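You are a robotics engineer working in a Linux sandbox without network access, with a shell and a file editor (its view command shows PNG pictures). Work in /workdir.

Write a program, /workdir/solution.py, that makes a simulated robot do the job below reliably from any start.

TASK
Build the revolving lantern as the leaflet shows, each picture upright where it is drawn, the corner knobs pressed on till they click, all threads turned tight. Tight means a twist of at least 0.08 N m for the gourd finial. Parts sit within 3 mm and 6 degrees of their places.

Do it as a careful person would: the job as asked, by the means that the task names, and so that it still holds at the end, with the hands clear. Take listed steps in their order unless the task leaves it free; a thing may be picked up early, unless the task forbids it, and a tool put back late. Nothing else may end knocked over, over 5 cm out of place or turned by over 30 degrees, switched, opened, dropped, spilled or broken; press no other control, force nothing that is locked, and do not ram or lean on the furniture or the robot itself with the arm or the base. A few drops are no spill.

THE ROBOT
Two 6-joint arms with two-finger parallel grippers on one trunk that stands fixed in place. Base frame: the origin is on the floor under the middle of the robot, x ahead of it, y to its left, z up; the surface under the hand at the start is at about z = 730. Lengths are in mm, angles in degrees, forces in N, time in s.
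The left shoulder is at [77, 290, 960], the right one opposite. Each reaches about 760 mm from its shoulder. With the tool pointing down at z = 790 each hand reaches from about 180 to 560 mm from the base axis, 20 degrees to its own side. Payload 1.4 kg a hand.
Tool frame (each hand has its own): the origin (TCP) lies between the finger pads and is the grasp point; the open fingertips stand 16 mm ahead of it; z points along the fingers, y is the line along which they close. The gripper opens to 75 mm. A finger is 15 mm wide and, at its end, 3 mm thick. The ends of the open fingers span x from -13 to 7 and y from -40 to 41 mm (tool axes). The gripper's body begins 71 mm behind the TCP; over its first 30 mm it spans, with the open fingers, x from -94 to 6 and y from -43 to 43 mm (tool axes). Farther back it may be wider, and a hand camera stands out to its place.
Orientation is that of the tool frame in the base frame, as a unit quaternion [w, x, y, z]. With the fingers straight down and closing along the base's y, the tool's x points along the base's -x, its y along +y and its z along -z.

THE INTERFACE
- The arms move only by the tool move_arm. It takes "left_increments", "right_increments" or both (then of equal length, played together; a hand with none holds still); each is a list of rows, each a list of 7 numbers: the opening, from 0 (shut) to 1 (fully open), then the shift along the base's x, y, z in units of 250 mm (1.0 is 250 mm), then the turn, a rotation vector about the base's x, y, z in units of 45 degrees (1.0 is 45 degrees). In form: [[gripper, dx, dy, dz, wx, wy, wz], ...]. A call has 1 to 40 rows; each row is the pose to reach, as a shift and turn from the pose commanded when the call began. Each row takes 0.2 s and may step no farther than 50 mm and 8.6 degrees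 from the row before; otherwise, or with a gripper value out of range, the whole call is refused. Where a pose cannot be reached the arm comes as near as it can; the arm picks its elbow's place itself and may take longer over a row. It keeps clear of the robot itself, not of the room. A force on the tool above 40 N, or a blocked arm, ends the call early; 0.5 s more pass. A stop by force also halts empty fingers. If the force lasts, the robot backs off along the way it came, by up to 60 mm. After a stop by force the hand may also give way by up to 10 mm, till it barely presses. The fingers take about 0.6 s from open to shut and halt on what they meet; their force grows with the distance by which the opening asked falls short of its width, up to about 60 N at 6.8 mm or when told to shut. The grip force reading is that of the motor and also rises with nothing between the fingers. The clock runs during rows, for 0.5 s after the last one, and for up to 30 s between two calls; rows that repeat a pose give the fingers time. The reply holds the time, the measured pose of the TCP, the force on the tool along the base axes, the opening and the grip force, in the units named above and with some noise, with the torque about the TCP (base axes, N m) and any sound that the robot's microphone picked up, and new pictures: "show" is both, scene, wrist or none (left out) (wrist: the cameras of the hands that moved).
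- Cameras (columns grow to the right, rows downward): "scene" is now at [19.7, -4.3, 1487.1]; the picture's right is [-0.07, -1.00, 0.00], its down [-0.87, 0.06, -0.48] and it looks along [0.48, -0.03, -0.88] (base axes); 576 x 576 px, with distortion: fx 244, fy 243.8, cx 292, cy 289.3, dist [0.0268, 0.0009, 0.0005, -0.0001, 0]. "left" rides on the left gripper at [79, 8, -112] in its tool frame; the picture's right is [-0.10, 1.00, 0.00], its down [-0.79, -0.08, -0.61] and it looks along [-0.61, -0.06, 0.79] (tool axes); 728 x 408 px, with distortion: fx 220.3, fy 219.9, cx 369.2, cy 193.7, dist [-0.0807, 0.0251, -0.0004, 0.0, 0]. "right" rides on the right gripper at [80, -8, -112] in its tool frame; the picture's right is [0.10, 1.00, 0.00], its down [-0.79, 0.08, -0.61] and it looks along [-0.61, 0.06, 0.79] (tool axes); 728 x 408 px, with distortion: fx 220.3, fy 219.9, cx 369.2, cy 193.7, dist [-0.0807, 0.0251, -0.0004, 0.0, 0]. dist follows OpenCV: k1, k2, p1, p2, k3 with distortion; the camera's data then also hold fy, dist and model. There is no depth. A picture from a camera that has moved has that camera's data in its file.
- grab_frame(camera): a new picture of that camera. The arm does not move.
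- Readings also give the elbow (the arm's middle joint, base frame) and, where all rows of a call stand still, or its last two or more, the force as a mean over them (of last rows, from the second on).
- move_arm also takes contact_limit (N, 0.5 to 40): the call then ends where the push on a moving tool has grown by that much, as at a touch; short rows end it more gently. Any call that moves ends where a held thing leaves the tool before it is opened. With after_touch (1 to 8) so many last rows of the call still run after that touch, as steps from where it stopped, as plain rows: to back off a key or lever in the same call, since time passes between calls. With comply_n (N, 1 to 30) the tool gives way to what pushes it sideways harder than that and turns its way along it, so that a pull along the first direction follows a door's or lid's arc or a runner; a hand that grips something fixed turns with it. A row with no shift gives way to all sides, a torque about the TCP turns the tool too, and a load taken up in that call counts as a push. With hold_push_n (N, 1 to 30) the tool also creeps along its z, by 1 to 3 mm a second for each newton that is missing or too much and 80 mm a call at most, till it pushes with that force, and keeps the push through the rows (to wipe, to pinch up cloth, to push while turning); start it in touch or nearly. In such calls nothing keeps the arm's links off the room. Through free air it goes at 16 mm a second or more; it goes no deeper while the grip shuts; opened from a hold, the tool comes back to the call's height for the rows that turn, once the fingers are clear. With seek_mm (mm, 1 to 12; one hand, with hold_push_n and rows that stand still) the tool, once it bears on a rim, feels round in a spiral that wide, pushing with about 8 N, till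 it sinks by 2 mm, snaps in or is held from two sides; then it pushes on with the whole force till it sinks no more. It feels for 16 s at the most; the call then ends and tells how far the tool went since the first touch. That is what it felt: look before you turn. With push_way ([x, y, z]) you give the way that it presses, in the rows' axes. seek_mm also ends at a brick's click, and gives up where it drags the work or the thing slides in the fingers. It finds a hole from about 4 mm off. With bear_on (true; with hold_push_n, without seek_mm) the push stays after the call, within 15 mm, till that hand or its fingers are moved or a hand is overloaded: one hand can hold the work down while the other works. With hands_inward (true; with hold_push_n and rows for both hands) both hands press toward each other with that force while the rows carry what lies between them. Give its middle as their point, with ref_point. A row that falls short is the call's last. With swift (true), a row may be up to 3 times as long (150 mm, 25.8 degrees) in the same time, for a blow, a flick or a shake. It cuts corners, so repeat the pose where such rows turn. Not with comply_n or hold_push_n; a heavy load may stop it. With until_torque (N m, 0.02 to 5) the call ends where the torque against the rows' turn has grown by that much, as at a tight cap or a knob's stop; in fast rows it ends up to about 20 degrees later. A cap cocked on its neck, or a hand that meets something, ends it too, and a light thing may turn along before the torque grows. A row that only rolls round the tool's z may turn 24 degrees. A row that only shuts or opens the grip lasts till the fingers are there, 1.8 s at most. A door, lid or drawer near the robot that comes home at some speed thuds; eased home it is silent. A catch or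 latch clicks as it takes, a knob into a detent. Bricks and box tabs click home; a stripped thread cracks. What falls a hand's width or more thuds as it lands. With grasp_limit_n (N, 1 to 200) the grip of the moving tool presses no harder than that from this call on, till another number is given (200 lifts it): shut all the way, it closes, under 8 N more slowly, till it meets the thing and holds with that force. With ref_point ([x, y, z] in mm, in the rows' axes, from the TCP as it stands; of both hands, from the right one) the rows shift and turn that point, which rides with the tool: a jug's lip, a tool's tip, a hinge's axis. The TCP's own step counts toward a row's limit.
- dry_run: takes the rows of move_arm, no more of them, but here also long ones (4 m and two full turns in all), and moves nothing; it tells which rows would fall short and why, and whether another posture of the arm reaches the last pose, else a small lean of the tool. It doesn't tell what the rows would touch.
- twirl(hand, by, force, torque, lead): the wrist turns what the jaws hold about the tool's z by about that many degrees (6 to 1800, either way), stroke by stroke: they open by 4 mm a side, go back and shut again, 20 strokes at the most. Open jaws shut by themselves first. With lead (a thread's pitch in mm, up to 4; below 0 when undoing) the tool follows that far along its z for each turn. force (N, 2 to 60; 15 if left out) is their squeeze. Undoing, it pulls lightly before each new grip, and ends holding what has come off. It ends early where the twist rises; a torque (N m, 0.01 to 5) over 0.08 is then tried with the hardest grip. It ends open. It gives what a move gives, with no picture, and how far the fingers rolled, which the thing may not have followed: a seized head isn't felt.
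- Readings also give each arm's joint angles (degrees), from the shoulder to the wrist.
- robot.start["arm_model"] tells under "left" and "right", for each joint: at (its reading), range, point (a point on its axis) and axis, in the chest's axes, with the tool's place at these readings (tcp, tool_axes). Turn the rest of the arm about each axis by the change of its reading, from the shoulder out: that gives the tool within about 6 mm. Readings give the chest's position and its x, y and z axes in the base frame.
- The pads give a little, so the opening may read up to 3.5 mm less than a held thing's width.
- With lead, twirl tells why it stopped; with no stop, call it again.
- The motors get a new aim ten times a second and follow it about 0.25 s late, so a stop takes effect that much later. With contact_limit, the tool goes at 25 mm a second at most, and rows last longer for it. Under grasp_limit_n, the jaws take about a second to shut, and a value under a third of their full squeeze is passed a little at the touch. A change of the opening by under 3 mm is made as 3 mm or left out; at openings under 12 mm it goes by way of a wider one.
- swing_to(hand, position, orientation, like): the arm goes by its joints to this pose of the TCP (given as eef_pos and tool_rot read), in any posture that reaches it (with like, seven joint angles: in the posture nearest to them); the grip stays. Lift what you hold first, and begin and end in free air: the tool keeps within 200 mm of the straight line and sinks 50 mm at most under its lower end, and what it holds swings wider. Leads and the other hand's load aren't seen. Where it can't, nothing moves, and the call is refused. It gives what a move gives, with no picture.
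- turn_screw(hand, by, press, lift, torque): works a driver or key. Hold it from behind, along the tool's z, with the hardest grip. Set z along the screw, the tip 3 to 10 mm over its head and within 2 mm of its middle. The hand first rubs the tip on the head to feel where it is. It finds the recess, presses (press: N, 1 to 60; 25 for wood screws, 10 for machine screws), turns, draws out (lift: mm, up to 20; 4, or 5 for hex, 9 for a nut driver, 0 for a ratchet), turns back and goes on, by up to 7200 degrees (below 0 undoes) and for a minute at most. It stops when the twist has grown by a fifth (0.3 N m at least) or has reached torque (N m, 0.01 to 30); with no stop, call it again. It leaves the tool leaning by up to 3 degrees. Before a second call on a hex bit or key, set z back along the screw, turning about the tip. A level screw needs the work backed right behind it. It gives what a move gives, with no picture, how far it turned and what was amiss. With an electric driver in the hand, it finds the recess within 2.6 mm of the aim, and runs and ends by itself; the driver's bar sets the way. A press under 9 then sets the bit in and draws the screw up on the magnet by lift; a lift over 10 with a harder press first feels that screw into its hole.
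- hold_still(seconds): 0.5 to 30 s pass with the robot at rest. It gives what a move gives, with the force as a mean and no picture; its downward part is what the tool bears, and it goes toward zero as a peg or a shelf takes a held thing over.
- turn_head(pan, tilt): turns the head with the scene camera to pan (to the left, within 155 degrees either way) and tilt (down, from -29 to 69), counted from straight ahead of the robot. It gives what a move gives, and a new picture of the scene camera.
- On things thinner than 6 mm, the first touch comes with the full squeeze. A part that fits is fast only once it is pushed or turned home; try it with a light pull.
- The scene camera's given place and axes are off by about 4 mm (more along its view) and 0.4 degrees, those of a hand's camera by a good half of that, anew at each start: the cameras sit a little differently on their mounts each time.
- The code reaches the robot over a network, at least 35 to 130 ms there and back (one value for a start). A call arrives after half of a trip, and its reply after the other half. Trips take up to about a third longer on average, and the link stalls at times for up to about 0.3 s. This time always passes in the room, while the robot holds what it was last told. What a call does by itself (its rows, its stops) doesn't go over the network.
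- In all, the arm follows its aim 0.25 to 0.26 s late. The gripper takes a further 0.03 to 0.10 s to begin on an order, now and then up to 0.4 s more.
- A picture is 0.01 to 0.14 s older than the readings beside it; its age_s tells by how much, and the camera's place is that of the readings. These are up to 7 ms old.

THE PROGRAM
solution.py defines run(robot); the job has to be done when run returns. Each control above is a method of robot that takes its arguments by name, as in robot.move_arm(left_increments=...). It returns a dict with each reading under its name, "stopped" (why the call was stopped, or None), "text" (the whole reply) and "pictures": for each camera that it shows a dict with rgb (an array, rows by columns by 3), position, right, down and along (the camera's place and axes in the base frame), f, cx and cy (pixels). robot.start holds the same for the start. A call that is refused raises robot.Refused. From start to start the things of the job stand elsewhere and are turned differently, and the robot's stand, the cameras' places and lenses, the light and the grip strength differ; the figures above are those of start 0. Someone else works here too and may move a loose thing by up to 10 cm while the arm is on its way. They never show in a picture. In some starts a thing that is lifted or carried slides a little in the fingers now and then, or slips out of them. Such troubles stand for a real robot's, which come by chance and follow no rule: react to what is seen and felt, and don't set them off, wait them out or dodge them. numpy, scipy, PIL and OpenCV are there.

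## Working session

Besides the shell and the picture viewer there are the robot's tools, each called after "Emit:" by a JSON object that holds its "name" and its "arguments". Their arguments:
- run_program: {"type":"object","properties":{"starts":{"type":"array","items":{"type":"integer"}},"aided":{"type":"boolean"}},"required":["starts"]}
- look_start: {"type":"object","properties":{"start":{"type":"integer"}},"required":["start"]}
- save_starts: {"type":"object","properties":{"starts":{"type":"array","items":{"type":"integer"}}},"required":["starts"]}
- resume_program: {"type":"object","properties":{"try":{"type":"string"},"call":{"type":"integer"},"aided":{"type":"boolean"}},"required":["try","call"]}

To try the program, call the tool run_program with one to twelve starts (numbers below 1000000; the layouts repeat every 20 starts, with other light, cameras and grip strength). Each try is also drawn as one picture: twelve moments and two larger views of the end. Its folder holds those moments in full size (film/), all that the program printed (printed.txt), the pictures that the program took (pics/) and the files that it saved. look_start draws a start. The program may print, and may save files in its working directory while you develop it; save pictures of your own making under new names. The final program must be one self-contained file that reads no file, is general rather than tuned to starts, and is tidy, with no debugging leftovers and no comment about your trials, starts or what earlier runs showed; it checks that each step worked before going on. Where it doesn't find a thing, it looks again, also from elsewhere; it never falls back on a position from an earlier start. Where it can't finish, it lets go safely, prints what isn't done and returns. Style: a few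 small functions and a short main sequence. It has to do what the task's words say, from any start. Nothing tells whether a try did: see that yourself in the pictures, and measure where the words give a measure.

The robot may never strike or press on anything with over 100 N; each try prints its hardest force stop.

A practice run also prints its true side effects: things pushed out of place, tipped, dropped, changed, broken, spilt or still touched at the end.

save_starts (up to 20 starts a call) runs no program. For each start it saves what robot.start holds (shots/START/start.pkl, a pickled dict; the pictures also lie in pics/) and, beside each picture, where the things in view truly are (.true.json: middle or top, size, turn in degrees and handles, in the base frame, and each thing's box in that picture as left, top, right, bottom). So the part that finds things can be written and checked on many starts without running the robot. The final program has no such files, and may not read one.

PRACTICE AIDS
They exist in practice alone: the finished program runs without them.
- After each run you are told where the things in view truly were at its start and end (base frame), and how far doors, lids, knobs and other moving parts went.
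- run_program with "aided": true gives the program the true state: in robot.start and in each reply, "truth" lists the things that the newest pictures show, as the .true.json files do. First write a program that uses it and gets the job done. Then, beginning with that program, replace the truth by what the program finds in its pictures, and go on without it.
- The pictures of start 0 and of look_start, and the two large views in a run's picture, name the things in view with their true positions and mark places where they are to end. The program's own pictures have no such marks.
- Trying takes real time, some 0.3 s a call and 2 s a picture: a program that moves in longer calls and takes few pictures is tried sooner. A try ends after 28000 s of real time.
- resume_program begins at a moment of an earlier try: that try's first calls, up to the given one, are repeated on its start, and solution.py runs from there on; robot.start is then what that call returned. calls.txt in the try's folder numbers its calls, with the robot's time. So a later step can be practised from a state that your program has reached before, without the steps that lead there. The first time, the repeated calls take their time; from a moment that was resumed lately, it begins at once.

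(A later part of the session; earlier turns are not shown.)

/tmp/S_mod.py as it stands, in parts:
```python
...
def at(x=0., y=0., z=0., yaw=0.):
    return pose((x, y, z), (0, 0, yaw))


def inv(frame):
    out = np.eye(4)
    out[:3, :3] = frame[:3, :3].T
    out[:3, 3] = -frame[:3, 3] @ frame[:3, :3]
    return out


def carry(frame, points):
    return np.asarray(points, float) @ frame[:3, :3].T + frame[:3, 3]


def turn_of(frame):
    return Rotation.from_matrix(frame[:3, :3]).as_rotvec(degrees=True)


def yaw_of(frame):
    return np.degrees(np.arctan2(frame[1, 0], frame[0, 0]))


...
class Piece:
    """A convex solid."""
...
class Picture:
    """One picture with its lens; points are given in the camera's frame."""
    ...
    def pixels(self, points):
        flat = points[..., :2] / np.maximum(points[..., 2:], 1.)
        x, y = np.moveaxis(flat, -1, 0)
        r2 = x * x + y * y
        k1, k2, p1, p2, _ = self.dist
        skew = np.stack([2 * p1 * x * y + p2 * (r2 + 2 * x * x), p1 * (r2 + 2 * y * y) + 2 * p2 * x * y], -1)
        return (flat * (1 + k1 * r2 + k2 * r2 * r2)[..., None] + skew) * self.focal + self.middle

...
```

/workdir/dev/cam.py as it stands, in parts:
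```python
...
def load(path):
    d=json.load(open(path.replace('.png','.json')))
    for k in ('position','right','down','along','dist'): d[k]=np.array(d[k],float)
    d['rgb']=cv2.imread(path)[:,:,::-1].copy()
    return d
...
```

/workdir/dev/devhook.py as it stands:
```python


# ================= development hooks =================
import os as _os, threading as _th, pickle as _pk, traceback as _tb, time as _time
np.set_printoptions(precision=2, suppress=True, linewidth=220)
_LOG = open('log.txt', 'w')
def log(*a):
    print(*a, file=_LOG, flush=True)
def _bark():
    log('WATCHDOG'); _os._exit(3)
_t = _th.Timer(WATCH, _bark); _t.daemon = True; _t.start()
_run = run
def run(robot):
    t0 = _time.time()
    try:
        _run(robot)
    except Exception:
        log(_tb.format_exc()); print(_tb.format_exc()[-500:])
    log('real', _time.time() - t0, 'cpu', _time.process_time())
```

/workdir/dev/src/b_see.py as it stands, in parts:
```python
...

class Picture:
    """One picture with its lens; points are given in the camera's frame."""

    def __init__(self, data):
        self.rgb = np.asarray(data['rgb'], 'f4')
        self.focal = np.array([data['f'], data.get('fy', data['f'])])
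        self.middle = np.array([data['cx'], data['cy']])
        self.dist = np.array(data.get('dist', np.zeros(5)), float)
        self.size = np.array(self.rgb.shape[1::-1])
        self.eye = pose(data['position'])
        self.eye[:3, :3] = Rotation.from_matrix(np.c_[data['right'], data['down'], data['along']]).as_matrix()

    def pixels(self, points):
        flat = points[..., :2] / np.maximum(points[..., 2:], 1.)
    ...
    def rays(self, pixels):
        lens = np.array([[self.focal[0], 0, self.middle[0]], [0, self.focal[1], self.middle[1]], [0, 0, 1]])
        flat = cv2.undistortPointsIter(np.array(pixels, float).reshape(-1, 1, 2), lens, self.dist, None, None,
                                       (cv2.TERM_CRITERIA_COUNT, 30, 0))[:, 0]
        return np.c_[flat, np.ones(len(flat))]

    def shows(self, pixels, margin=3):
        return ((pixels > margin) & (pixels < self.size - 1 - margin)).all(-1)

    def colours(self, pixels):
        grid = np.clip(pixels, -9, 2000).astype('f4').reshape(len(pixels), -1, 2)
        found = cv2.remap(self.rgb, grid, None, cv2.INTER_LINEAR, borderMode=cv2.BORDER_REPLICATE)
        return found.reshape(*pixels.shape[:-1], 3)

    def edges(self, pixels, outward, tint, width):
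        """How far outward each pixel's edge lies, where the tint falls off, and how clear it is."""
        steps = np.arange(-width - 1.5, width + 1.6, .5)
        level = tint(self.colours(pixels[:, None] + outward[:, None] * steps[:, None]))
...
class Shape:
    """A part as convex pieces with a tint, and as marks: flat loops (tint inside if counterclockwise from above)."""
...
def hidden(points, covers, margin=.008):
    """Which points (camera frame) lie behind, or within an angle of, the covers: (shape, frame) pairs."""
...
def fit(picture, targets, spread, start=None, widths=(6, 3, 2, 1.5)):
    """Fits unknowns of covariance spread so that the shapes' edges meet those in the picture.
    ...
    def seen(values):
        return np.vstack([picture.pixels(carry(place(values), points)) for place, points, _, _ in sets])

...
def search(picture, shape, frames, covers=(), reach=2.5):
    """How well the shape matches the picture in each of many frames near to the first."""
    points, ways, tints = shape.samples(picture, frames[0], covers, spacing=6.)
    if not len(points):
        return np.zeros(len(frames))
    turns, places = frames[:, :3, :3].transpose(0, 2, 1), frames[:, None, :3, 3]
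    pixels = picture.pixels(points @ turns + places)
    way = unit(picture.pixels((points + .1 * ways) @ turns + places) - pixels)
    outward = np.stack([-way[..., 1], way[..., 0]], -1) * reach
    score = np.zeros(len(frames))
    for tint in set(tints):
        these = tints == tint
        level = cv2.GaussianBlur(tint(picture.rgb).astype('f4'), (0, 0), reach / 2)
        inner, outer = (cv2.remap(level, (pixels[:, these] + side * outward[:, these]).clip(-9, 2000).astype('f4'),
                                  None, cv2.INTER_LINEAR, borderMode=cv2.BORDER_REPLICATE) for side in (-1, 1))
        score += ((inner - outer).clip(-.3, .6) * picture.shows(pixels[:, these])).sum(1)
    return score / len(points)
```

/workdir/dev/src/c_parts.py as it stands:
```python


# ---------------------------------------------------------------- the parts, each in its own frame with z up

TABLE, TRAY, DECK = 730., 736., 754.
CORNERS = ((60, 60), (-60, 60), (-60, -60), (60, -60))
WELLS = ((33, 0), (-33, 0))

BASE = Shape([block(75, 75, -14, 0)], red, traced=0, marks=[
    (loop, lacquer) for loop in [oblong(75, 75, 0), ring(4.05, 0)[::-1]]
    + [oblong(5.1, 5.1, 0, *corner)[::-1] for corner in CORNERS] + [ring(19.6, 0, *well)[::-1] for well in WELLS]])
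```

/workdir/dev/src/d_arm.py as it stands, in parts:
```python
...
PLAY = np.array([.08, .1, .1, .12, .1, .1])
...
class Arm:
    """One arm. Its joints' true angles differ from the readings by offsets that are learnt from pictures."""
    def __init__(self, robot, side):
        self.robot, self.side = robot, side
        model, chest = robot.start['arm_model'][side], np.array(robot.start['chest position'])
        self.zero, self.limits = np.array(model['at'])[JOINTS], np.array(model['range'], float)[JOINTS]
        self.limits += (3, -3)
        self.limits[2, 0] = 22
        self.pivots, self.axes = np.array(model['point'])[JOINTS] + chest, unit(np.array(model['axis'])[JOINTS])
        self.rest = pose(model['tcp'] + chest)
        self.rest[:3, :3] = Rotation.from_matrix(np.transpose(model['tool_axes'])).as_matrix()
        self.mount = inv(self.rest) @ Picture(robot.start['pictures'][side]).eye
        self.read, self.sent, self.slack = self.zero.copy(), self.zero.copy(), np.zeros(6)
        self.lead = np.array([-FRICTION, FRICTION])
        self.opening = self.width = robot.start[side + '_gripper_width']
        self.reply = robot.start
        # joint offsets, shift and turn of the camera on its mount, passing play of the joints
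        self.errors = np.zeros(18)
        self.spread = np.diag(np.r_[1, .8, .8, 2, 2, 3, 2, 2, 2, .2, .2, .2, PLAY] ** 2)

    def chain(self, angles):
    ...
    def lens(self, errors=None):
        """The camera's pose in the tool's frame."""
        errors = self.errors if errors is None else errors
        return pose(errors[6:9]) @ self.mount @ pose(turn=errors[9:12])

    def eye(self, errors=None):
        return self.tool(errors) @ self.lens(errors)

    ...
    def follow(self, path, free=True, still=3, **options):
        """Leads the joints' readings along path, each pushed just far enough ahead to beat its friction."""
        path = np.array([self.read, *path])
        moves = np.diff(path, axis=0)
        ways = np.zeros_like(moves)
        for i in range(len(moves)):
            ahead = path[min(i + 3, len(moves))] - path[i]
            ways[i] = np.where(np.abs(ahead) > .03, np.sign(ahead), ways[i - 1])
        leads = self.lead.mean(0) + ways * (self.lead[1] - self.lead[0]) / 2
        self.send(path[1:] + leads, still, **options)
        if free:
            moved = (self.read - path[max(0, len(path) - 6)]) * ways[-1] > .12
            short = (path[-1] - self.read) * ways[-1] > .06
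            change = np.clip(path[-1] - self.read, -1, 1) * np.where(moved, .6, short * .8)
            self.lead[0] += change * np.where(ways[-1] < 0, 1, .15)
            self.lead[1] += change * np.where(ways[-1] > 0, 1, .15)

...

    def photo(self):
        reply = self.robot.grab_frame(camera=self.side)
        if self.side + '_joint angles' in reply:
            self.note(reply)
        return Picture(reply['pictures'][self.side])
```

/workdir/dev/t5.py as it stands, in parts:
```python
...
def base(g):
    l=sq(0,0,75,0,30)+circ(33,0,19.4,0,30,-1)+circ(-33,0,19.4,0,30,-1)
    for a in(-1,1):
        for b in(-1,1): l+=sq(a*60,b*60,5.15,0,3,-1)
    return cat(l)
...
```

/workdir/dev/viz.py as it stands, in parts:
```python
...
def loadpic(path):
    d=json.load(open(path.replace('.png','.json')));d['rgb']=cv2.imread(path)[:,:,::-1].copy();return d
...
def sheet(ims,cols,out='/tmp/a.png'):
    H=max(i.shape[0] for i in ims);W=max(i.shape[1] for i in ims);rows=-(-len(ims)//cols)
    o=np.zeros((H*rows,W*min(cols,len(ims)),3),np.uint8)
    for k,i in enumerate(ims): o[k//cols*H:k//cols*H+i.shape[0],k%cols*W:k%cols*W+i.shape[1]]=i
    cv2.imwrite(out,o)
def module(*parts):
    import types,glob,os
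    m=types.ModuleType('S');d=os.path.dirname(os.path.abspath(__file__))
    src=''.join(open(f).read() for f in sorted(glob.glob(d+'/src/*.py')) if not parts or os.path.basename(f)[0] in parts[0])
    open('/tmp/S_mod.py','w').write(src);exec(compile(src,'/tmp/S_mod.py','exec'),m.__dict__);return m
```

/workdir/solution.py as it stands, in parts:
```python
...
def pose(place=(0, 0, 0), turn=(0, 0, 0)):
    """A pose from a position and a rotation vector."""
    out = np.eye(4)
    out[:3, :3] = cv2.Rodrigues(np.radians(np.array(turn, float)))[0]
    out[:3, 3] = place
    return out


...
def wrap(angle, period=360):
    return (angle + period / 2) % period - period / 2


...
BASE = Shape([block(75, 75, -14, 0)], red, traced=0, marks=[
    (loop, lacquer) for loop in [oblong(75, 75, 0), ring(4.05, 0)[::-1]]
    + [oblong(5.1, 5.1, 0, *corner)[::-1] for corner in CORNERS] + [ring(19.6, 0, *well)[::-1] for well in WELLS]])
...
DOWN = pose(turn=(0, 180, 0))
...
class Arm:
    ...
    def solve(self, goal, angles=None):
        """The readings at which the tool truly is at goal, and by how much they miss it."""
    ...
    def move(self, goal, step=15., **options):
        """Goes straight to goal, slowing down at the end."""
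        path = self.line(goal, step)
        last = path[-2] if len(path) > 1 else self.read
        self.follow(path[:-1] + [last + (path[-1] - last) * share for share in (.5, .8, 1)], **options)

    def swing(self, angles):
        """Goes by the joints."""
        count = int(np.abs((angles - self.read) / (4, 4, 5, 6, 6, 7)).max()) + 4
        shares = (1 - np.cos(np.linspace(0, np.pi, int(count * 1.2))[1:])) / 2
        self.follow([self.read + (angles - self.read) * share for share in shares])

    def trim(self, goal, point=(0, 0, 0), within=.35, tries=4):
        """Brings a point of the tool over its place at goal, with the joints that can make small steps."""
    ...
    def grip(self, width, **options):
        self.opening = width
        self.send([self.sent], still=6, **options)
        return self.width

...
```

View /tmp/a.png

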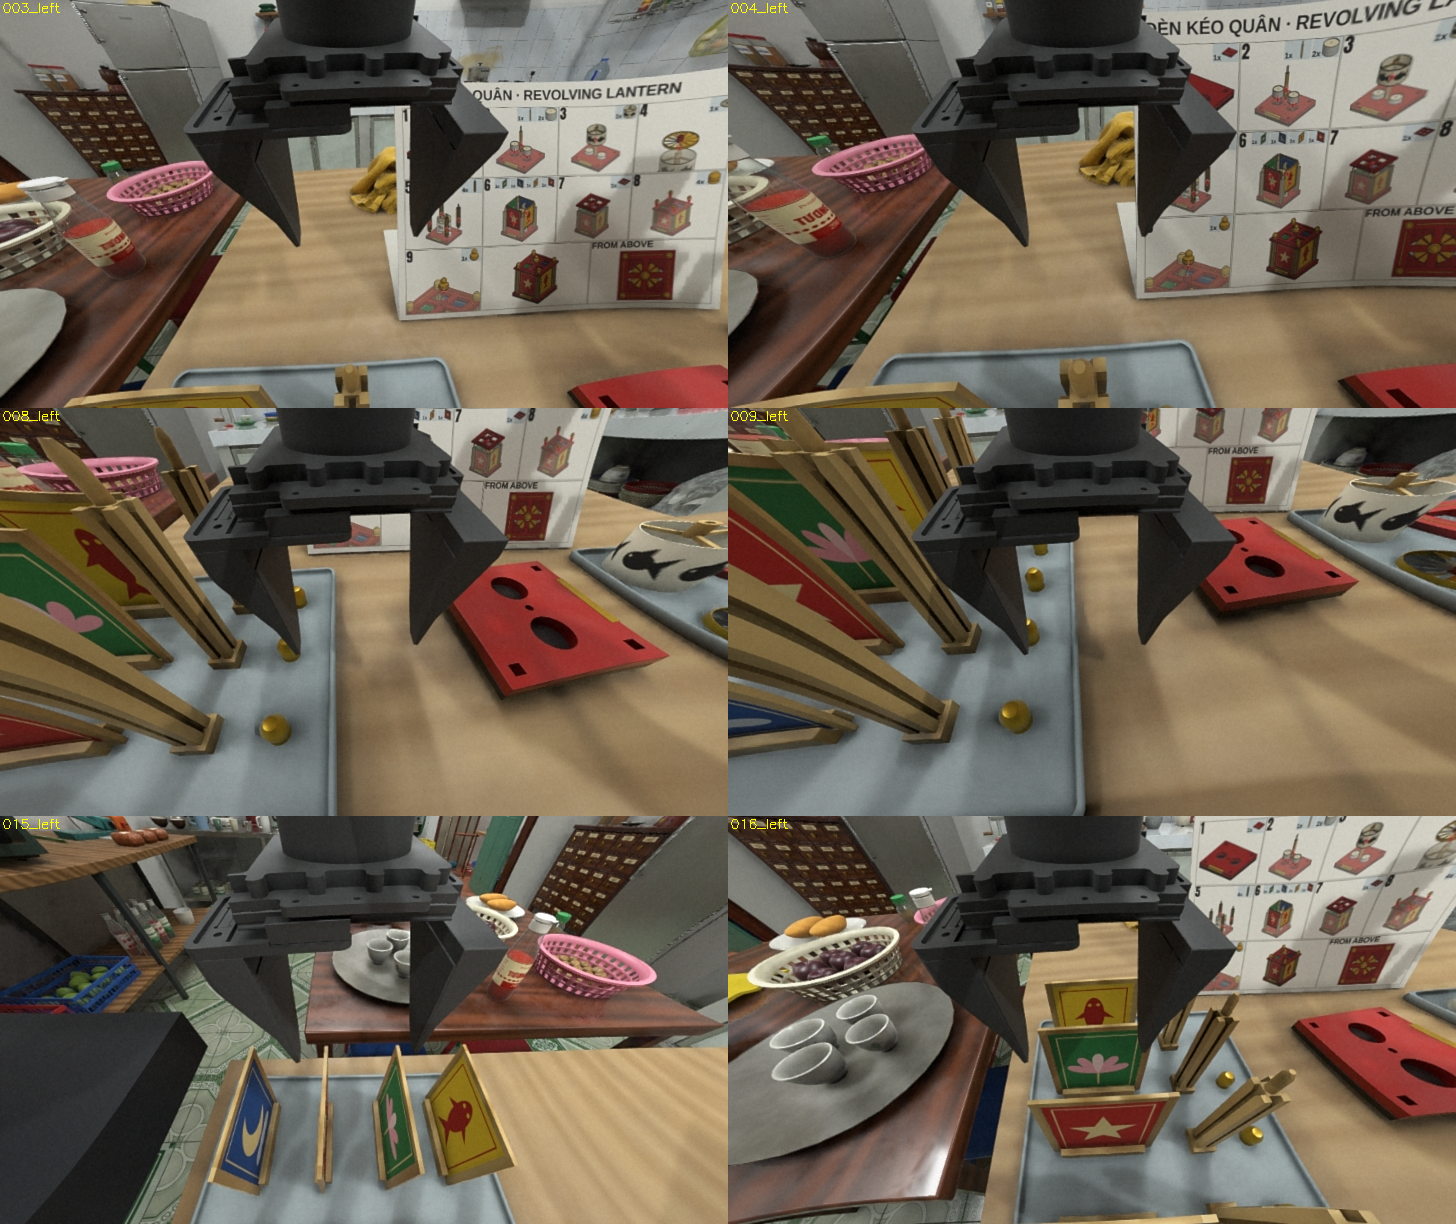

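View /tmp/b.png

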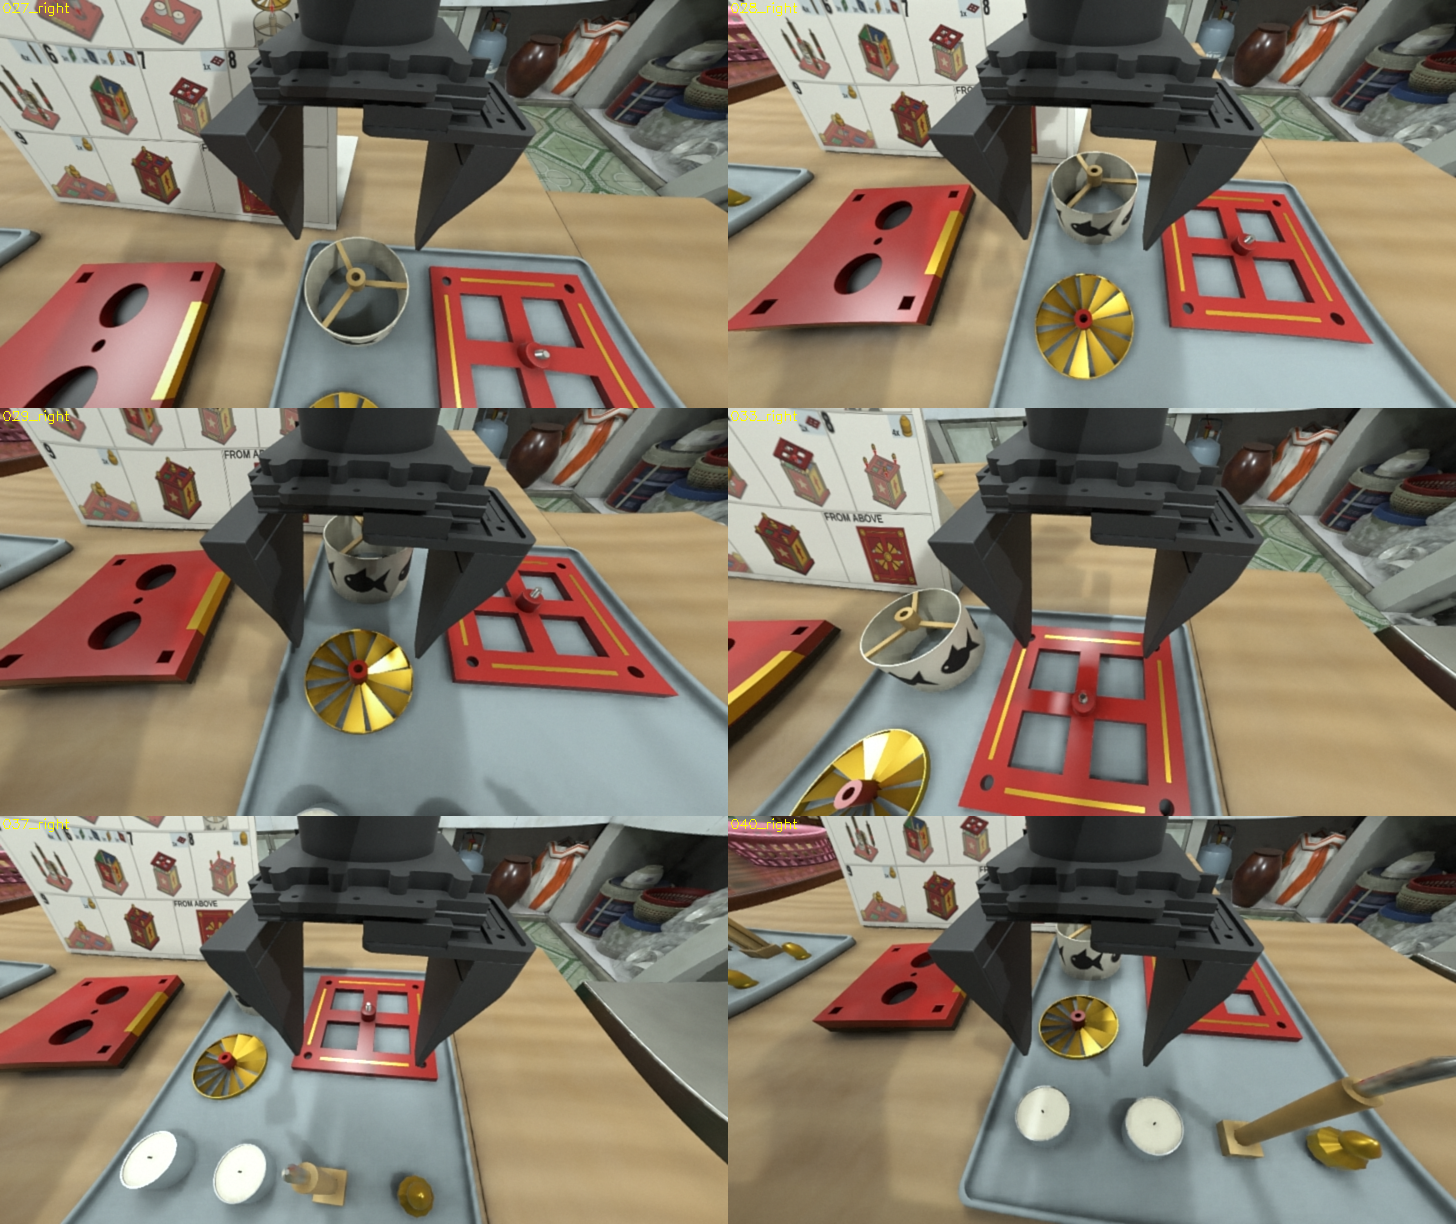

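```bash
cd /workdir/dev; cat > /tmp/wb.py <<'E'
import sys;sys.path.insert(0,'/workdir/dev')
import viz,numpy as np
S=viz.module('abc')
def grey(rgb):
    p=rgb[::2,::2].reshape(-1,3).astype('f4');p=p[(p[:,1]>20)&(p[:,1]<80)]
    c=np.log((p+.5)/(p[:,1:2]+.5));m=np.zeros(3)
    for w in (.25,.15,.1,.08,.06): m=np.median(c[np.abs(c-m).max(1)<w],0)
    return np.exp(m)
for s in range(20):
    o=[]
    for c in ('scene','left','right'):
        d=viz.loadpic(f'../shots/{s}/pics/000_{c}.png');P=S.Picture(d)
        if c=='scene':
            u=P.pixels(S.carry(S.inv(P.eye),[(60,0,730)]))[0].astype(int);r=P.rgb[u[1]-8:u[1]+8,u[0]-30:u[0]+30].reshape(-1,3).mean(0)
        else: r=P.rgb[300:400,310:420].reshape(-1,3).mean(0)
        g=grey(P.rgb);o.append(f'{r[0]/r[1]:.2f} {r[2]/r[1]:.2f} ({r[1]:.0f}) | {g[0]:.2f} {g[2]:.2f} mean {P.rgb.mean():.0f}')
    print(s,'   ||  '.join(o))
E
python3 /tmp/wb.py
```

```text
0 0.98 1.01 (58) | 0.98 1.00 mean 91   ||  0.98 0.98 (42) | 1.00 0.97 mean 104   ||  0.95 0.99 (44) | 0.95 0.98 mean 115
1 0.97 1.01 (76) | 0.98 0.98 mean 115   ||  0.98 0.98 (46) | 1.00 0.96 mean 111   ||  1.00 0.97 (49) | 1.00 0.96 mean 129
2 0.97 1.00 (58) | 0.98 0.99 mean 94   ||  1.05 0.94 (43) | 1.06 0.94 mean 100   ||  1.02 0.95 (35) | 1.03 0.95 mean 95
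3 0.99 1.04 (66) | 0.99 1.03 mean 106   ||  0.96 1.01 (47) | 0.96 1.00 mean 122   ||  0.93 1.04 (49) | 0.93 1.03 mean 122
4 0.99 1.01 (72) | 1.00 1.00 mean 122   ||  0.90 1.03 (56) | 0.90 1.00 mean 111   ||  1.02 0.96 (45) | 1.02 0.96 mean 114
5 0.86 1.10 (71) | 0.86 1.10 mean 108   ||  1.00 0.98 (42) | 1.00 0.94 mean 95   ||  1.00 0.97 (41) | 1.00 0.96 mean 106
6 1.02 0.96 (77) | 1.03 0.94 mean 123   ||  1.00 0.94 (45) | 1.00 0.94 mean 108   ||  0.98 0.98 (43) | 0.98 0.97 mean 112
7 0.97 1.06 (69) | 0.97 1.05 mean 109   ||  1.01 0.99 (48) | 1.02 0.97 mean 100   ||  0.96 1.00 (40) | 0.97 1.00 mean 117
8 0.96 1.06 (71) | 0.96 1.05 mean 108   ||  1.03 0.97 (35) | 1.03 0.96 mean 89   ||  1.00 0.99 (42) | 1.01 0.98 mean 111
9 1.03 1.00 (69) | 1.04 0.98 mean 115   ||  0.89 1.05 (59) | 0.90 1.02 mean 119   ||  1.01 0.99 (47) | 1.00 0.98 mean 122
10 1.01 0.98 (66) | 1.02 0.97 mean 106   ||  0.99 0.98 (52) | 1.00 0.97 mean 104   ||  1.03 0.96 (48) | 1.03 0.95 mean 124
11 1.01 0.99 (66) | 1.02 0.97 mean 119   ||  1.04 0.97 (51) | 1.04 0.95 mean 108   ||  1.03 0.97 (34) | 1.02 0.98 mean 105
12 0.98 1.01 (73) | 1.00 1.00 mean 115   ||  1.01 0.97 (43) | 1.00 0.97 mean 102   ||  1.00 0.96 (38) | 1.00 0.95 mean 105
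13 0.96 1.01 (67) | 0.97 1.00 mean 103   ||  1.04 0.94 (48) | 1.05 0.93 mean 103   ||  1.02 0.95 (45) | 1.00 0.96 mean 119
14 1.02 0.98 (68) | 1.03 0.97 mean 109   ||  1.02 0.96 (42) | 1.03 0.95 mean 104   ||  1.01 0.95 (45) | 1.00 0.94 mean 120
15 1.03 0.95 (62) | 1.04 0.94 mean 105   ||  1.03 0.96 (42) | 1.04 0.95 mean 104   ||  0.95 0.99 (43) | 0.95 0.98 mean 100
16 1.07 0.98 (64) | 1.08 0.96 mean 109   ||  1.03 0.97 (43) | 1.03 0.96 mean 105   ||  1.01 0.98 (44) | 1.02 0.96 mean 113
17 0.96 1.02 (65) | 0.97 1.00 mean 113   ||  0.98 0.98 (44) | 1.00 0.97 mean 96   ||  1.01 0.96 (35) | 1.02 0.95 mean 119
18 0.96 1.05 (58) | 0.96 1.04 mean 96   ||  0.94 1.01 (52) | 0.94 1.00 mean 107   ||  0.93 1.04 (36) | 0.93 1.05 mean 98
19 0.98 1.03 (66) | 0.98 1.02 mean 113   ||  0.94 1.01 (37) | 0.95 1.00 mean 91   ||  1.00 1.01 (40) | 1.00 1.00 mean 110
```

```bash
cd /workdir/dev; python3 - <<'E'
import re
p='src/b_see.py';s=open(p).read()
s=s.replace('''class Picture:
    """One picture with its lens; points are given in the camera's frame."""

    def __init__(self, data):
        self.rgb = np.asarray(data['rgb'], 'f4')
''','''def colour_cast(data):
    """A camera's colour cast, from the dark greys in a picture, which are mostly the robot's own."""
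    pixels = np.asarray(data['rgb'], 'f4')[::2, ::2].reshape(-1, 3) + .5
    pixels = pixels[(pixels[:, 1] > 20) & (pixels[:, 1] < 80)]
    hues, middle = np.log(pixels / pixels[:, 1:2]), np.zeros(3, 'f4')
    for width in (.25, .15, .1, .08, .06):
        middle = np.median(hues[np.abs(hues - middle).max(1) < width], 0)
    return np.exp(middle) / np.float32((1, 1, .98))


class Picture:
    """One picture with its lens; points are given in the camera's frame."""

    def __init__(self, data, cast=1):
        self.rgb, self.levels = np.asarray(data['rgb'], 'f4') / cast, {}
''')
s=s.replace('''    def colours(self, pixels):
        grid = np.clip(pixels, -9, 2000).astype('f4').reshape(len(pixels), -1, 2)
        found = cv2.remap(self.rgb, grid, None, cv2.INTER_LINEAR, borderMode=cv2.BORDER_REPLICATE)
        return found.reshape(*pixels.shape[:-1], 3)
''','''    def colours(self, pixels):
        return look_up(self.rgb, pixels)

    def level(self, pixels, tint, blur):
        if (tint, blur) not in self.levels:
            self.levels[tint, blur] = cv2.GaussianBlur(tint(self.rgb).astype('f4'), (0, 0), blur)
        return look_up(self.levels[tint, blur], pixels)
''')
s=s.replace('''def colour_cast(data):''','''def look_up(image, pixels):
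    grid = np.clip(pixels, -9, 2000).astype('f4').reshape(len(pixels), -1, 2)
    found = cv2.remap(image, grid, None, cv2.INTER_LINEAR, borderMode=cv2.BORDER_REPLICATE)
    return found.reshape(pixels.shape[:-1] + image.shape[2:])


def colour_cast(data):''')
i=s.index("    score = np.zeros(len(frames))")
s=s[:i]+'''    score = np.zeros(len(frames))
    for tint in set(tints):
        these = tints == tint
        inner, outer = (picture.level(pixels[:, these] + side * outward[:, these], tint, reach / 2) for side in (-1, 1))
        score += ((inner - outer).clip(-.3, .6) * picture.shows(pixels[:, these])).sum(1)
    return score / len(points)


def poses(twists):
    """Many poses at once, from rows of a shift and a rotation vector."""
    out = np.tile(np.eye(4), (len(twists), 1, 1))
    out[:, :3, :3], out[:, :3, 3] = Rotation.from_rotvec(twists[:, 3:], degrees=True).as_matrix(), twists[:, :3]
    return out


def find(picture, shape, place, spread, covers=()):
    """Like fit, for one shape, but first tries many values of the unknowns."""
    frame = place(np.zeros(len(spread)))
    nudged = [inv(frame) @ place(step) for step in .1 * np.eye(len(spread))]
    slopes = np.array([np.r_[change[:3, 3], turn_of(change)] for change in nudged]) / .1
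    draws = np.random.default_rng(0).normal(size=(1500, len(spread))) @ np.linalg.cholesky(spread).T
    draws[0], best = 0, np.zeros(len(spread))
    for scale, reach in ((1.2, 3.), (.3, 2.)):
        trials = best + scale * draws
        best = trials[search(picture, shape, frame @ poses(trials @ slopes), covers, reach).argmax()]
    return fit(picture, [(shape, place, covers)], spread, best, widths=(4, 3, 2, 1.5))
'''
open(p,'w').write(s)

p='src/d_arm.py';s=open(p).read()
s=s.replace('''        self.mount = inv(self.rest) @ Picture(robot.start['pictures'][side]).eye
''','''        self.mount = inv(self.rest) @ Picture(robot.start['pictures'][side]).eye
        self.cast = colour_cast(robot.start['pictures'][side])
''')
s=s.replace('''        # joint offsets, shift and turn of the camera on its mount, passing play of the joints
        self.errors = np.zeros(18)
        self.spread = np.diag(np.r_[1, .8, .8, 2, 2, 3, 2, 2, 2, .2, .2, .2, PLAY] ** 2)
''','''        # joint offsets, shift and turn of the camera on its mount, passing play of the joints, the base's place and yaw
        self.errors = np.zeros(21)
        self.spread = np.diag(np.r_[1, .8, .8, 2, 2, 3, 2, 2, 2, .2, .2, .2, PLAY, 1, 1, 1] ** 2)
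''')
s=s.replace("np.where(moved, .6, short * .8)","np.where(moved, .4, short * .8)")
i=s.index("    def photo(self):")
s=s[:i]+'''    def photo(self):
        return Picture(self.robot.grab_frame(camera=self.side)['pictures'][self.side], self.cast)

    def site(self, errors=None):
        """The lantern's frame, on the deck of its base."""
        x, y, yaw = (self.errors if errors is None else errors)[18:]
        return at(x, y, DECK, yaw)

    def expect(self, site, shift, turn):
        """Forgets where the lantern was."""
        self.errors[18:] = *site[:2, 3], yaw_of(site)
        self.spread[18:], self.spread[:, 18:] = 0, 0
        self.spread[18:, 18:] = np.diag([shift, shift, turn]) ** 2

    def sight(self, picture, shape, covers=(), drift=0.):
        """Learns from a picture of the lantern, which may have drifted by some mm. Tells whether it was seen."""
        self.errors[12:18], self.spread[12:18], self.spread[:, 12:18] = 0, 0, 0
        self.spread += np.diag(np.r_[np.zeros(12), PLAY, drift, drift, drift / 2] ** 2)
        covers = [(cover, inv(self.lens()) @ frame) for cover, frame in [*covers, *hand(self.width)]]
        change, spread, share = find(picture, shape, lambda x: inv(self.eye(self.errors + x)) @ self.site(self.errors + x),
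                                     self.spread, covers)
        log('sight', self.side, round(share, 2), self.errors + change)
        if share > .45:
            self.errors, self.spread = self.errors + change, spread
        return share > .45
'''
open(p,'w').write(s)
E
cat >> src/c_parts.py <<'E'

FINGER = [(x, y, z) for z, low, high, thick in ((16, -3, 7, 3), (-14, -19, 7, 13), (-48, -45, 7, 24.5), (-71, -48, 7, 24.5))
          for x in (low, high) for y in (0, thick)]
FINGERS = [Shape([Piece(np.array(FINGER) * (1, side, 1))], bright) for side in (1, -1)]
PALM = Shape([Piece([(x, y, z) for x in (-94, 8) for y in (-62, 62) for z in (-66, -190)])], bright)


def hand(width):
    """The gripper's shapes with their frames in the tool's frame."""
    return [(FINGERS[0], at(y=width / 2)), (FINGERS[1], at(y=-width / 2)), (PALM, at())]
E
cat > /tmp/t.py <<'E'
import sys;sys.path.insert(0,'/workdir/dev')
import viz,numpy as np,cv2,pickle
S=viz.module('abcd')
class R: pass
r=R();r.start=pickle.load(open('../shots/0/start.pkl','rb'))
ims=[]
for side,n,w in (('left',0,75),('right',0,75)):
    a=S.Arm(r,side);P=S.Picture(r.start['pictures'][side])
    cov=[(c,S.inv(a.lens())@f) for c,f in S.hand(w)]
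    u=np.mgrid[0:728:2,0:408:2].reshape(2,-1).T;h=S.hidden(P.rays(u)*400,cov)
    im=P.rgb[:,:,::-1].astype('u1').copy();im[u[h,1],u[h,0]]=(0,255,0);ims.append(cv2.rotate(im,cv2.ROTATE_180))
viz.sheet(ims,2)
E
python3 /tmp/t.py
```

```text
(no output)
```

View /tmp/a.png

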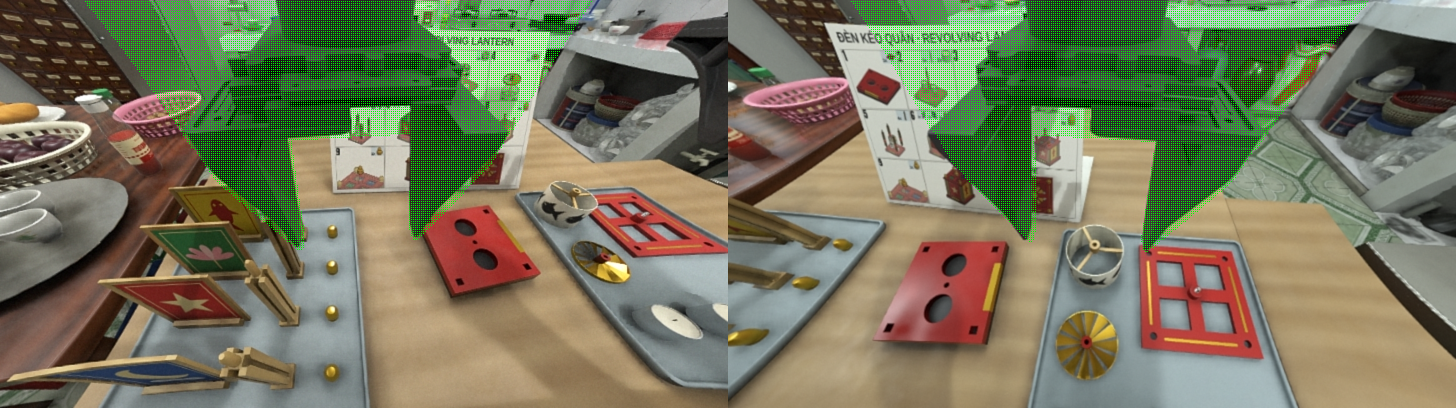

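```bash
cd /workdir/dev; cat > xlib.py <<'E'


def aim(point, yaw, pitch=0., back=0., lean=0.):
    return at(*point, yaw) @ pose(turn=(0, -pitch, 0)) @ pose(turn=(lean, 0, 0)) @ DOWN @ at(z=-back)

PARK = np.array([-40, 5, 85, 80, 90, -20.])
def park(a): a.swing(PARK)
def truths(reply):
    T = {}
    for t in reply.get('truth', []): T.setdefault(t['name'], []).append(t)
    return T
def learn(a, views, shape=BASE, drift=0.):
    for yaw, pitch, back, lean in views:
        g = aim(a.site()[:3, 3], yaw, pitch, back, lean)
        q, miss = a.solve(g)
        if miss > 25: log('skip', yaw, pitch, back, miss); continue
        a.swing(q); a.sight(a.photo(), shape, drift=drift)
def shift_base(a, x, y):
    s = a.site(); turn = -wrap(yaw_of(s), 90)
    best = None
    for yaw in (wrap(yaw_of(s) + 90 + 180 * k) for k in (0, 1)):
        for pitch in (0, 10, -10, 20, -20):
            g = aim((*s[:2, 3], DECK + 7), yaw, pitch); h = at(x, y, 0, turn) @ at(*-s[:2, 3]) @ g
            miss = max(a.solve(f)[1] for f in (g, h, at(z=25) @ g))
            if best is None or miss + abs(pitch) * .01 < best[0]: best = miss + abs(pitch) * .01, g, h
    log('shift', best[0]); _, g, h = best
    a.opening = 50; a.swing(a.solve(at(z=60) @ g)[0]); a.move(at(z=22) @ g); a.sight(a.photo(), BASE)
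    g = a.site() @ inv(s) @ g; a.trim(at(z=18) @ g, within=1); a.move(g, 5)
    log('width', a.grip(0, grasp_limit_n=25))
    a.move(at(z=6) @ g, 3); a.move(at(z=6) @ h, 12); a.move(h, 2); a.grip(45); a.move(at(z=50) @ h, 10)
    a.expect(at(x, y, DECK, yaw_of(s) + turn), 4, 2); a.sight(a.photo(), BASE)
def setup(robot):
    T = truths(robot.start); B = T['lantern base'][0]
    L, R = Arm(robot, 'left'), Arm(robot, 'right')
    for a in (L, R): park(a)
    r = robot.grab_frame(camera='scene'); T = truths(r)
    R.expect(at(*B['centre'][:2], DECK, B['yaw']), 5, 2)
    learn(R, [(20, 25, 150, 0), (70, 15, 110, 10), (-30, 15, 110, -10)])
    x = min(t['centre'][0] for t in T['bamboo post'] + T['tin candle']) + 30
    shift_base(R, max(x, 280), -60)
    learn(R, [(20, 35, 130, 0), (90, 0, 70, 10), (-50, 0, 100, -10), (10, 0, 50, 0)])
    park(R)
    L.expect(R.site(), 5, 1)
    learn(L, [(-40, 20, 170, 0), (0, 30, 150, -10), (-90, 10, 130, 10), (0, 0, 70, 0), (-10, 35, 100, 0)])
    for a in (L, R): log(a.side, a.errors, np.sqrt(np.diag(a.spread)))
    return L, R, T
E
cat > x2.py <<'E'
def run(robot):
    L, R, T = setup(robot)
    park(L)
    r = robot.grab_frame(camera='scene'); log(truths(r)['lantern base'], L.reply['t'])
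    _pk.dump({a.side: {k: v for k, v in vars(a).items() if k not in ('robot', 'reply')} for a in (L, R)} | {'T': T}, open('state.pkl', 'wb'))
E
cat > build.sh <<'E'
#!/bin/bash
# build.sh parts-glob "main.py ..." [watchdog seconds]
cd /workdir/dev; { cat src/$1*.py; [ -n "$2" ] && cat $2; echo; echo "WATCH = ${3:-900}"; cat devhook.py; } > ../solution.py; python3 -m py_compile ../solution.py
E
./build.sh '[a-d]' "xlib.py x2.py" 400
```

```text
(no output)
```

Emit:
{"name": "run_program", "arguments": {"starts": [0,1], "aided": true}}

```text
start 0: the program ran to its end; ended at 134 s after 56 calls; force stops 0; side effects: none; picture: runs/008_start0/film.png
truly, at the start (base frame, mm): lantern base middle [406.0, -85.0, 742.0], turned 6.0 degrees; bamboo post middle [246.0, 216.0, 816.0], turned -91.0 degrees; bamboo post middle [316.0, 215.0, 816.0], turned -91.0 degrees; bamboo post middle [386.0, 214.0, 816.0], turned -91.0 degrees; bamboo post middle [456.0, 213.0, 816.0], turned -91.0 degrees; red star panel middle [321.0, 325.0, 798.0], turned -91.0 degrees; yellow carp panel middle [460.0, 323.0, 798.0], turned -91.0 degrees; blue moon panel middle [251.0, 326.0, 798.0], turned -91.0 degrees; green lotus panel middle [390.0, 324.0, 798.0], turned -91.0 degrees; tin candle middle [260.0, -290.0, 749.0], turned -90.0 degrees; tin candle middle [260.0, -365.0, 749.0], turned -90.0 degrees; lantern spindle middle [260.0, -430.0, 797.0], turned -90.0 degrees; paper shadow drum middle [470.0, -300.0, 768.0], turned -90.0 degrees; foil vane wheel middle [357.0, -300.0, 744.0], turned -90.0 degrees; lantern roof middle [433.0, -445.0, 751.0], turned -90.0 degrees; corner knob middle [245.0, 158.0, 747.0], turned -91.0 degrees
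truly, at the end (base frame, mm): lantern base middle [287.0, -60.0, 742.0], turned 0.0 degrees; bamboo post middle [246.0, 216.0, 816.0], turned -91.0 degrees; bamboo post middle [316.0, 215.0, 816.0], turned -91.0 degrees; bamboo post middle [386.0, 214.0, 816.0], turned -91.0 degrees; bamboo post middle [456.0, 213.0, 816.0], turned -91.0 degrees; red star panel middle [321.0, 325.0, 798.0], turned -91.0 degrees; yellow carp panel middle [460.0, 323.0, 798.0], turned -91.0 degrees; blue moon panel middle [251.0, 326.0, 798.0], turned -91.0 degrees; green lotus panel middle [390.0, 324.0, 798.0], turned -91.0 degrees; tin candle middle [260.0, -290.0, 749.0], turned -90.0 degrees; tin candle middle [260.0, -365.0, 749.0], turned -90.0 degrees; lantern spindle middle [260.0, -430.0, 797.0], turned -90.0 degrees; paper shadow drum middle [470.0, -300.0, 768.0], turned -90.0 degrees; foil vane wheel middle [357.0, -300.0, 744.0], turned -90.0 degrees; lantern roof middle [433.0, -445.0, 751.0], turned -90.0 degrees; corner knob middle [245.0, 158.0, 747.0], turned -91.0 degrees

start 1: the program ran to its end; ended at 125 s after 54 calls; force stops 0; side effects: none; picture: runs/008_start1/film.png
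truly, at the start (base frame, mm): lantern base middle [352.0, -119.0, 742.0], turned -6.0 degrees; bamboo post middle [249.0, 195.0, 816.0], turned -92.0 degrees; bamboo post middle [319.0, 193.0, 816.0], turned -92.0 degrees; bamboo post middle [389.0, 191.0, 816.0], turned -92.0 degrees; bamboo post middle [459.0, 189.0, 816.0], turned -92.0 degrees; red star panel middle [321.0, 303.0, 798.0], turned -92.0 degrees; yellow carp panel middle [461.0, 299.0, 798.0], turned -92.0 degrees; blue moon panel middle [255.0, 305.0, 798.0], turned -92.0 degrees; green lotus panel middle [391.0, 301.0, 798.0], turned -92.0 degrees; tin candle middle [260.0, -290.0, 749.0], turned -90.0 degrees; tin candle middle [260.0, -365.0, 749.0], turned -90.0 degrees; lantern spindle middle [260.0, -430.0, 797.0], turned -90.0 degrees; paper shadow drum middle [470.0, -300.0, 768.0], turned -90.0 degrees; foil vane wheel middle [357.0, -300.0, 744.0], turned -90.0 degrees; lantern roof middle [433.0, -445.0, 751.0], turned -90.0 degrees; corner knob middle [248.0, 137.0, 747.0], turned -92.0 degrees
truly, at the end (base frame, mm): lantern base middle [277.0, -67.0, 742.0], turned 1.0 degrees; bamboo post middle [249.0, 195.0, 816.0], turned -92.0 degrees; bamboo post middle [319.0, 193.0, 816.0], turned -92.0 degrees; bamboo post middle [389.0, 191.0, 816.0], turned -92.0 degrees; bamboo post middle [459.0, 189.0, 816.0], turned -92.0 degrees; red star panel middle [321.0, 303.0, 798.0], turned -92.0 degrees; yellow carp panel middle [461.0, 299.0, 798.0], turned -92.0 degrees; blue moon panel middle [255.0, 305.0, 798.0], turned -92.0 degrees; green lotus panel middle [391.0, 301.0, 798.0], turned -92.0 degrees; tin candle middle [260.0, -290.0, 749.0], turned -90.0 degrees; tin candle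 middle [260.0, -365.0, 749.0], turned -90.0 degrees; lantern spindle middle [260.0, -430.0, 797.0], turned -90.0 degrees; paper shadow drum middle [470.0, -300.0, 768.0], turned -90.0 degrees; foil vane wheel middle [357.0, -300.0, 744.0], turned -90.0 degrees; lantern roof middle [433.0, -445.0, 751.0], turned -90.0 degrees; corner knob middle [248.0, 137.0, 747.0], turned -92.0 degrees
```

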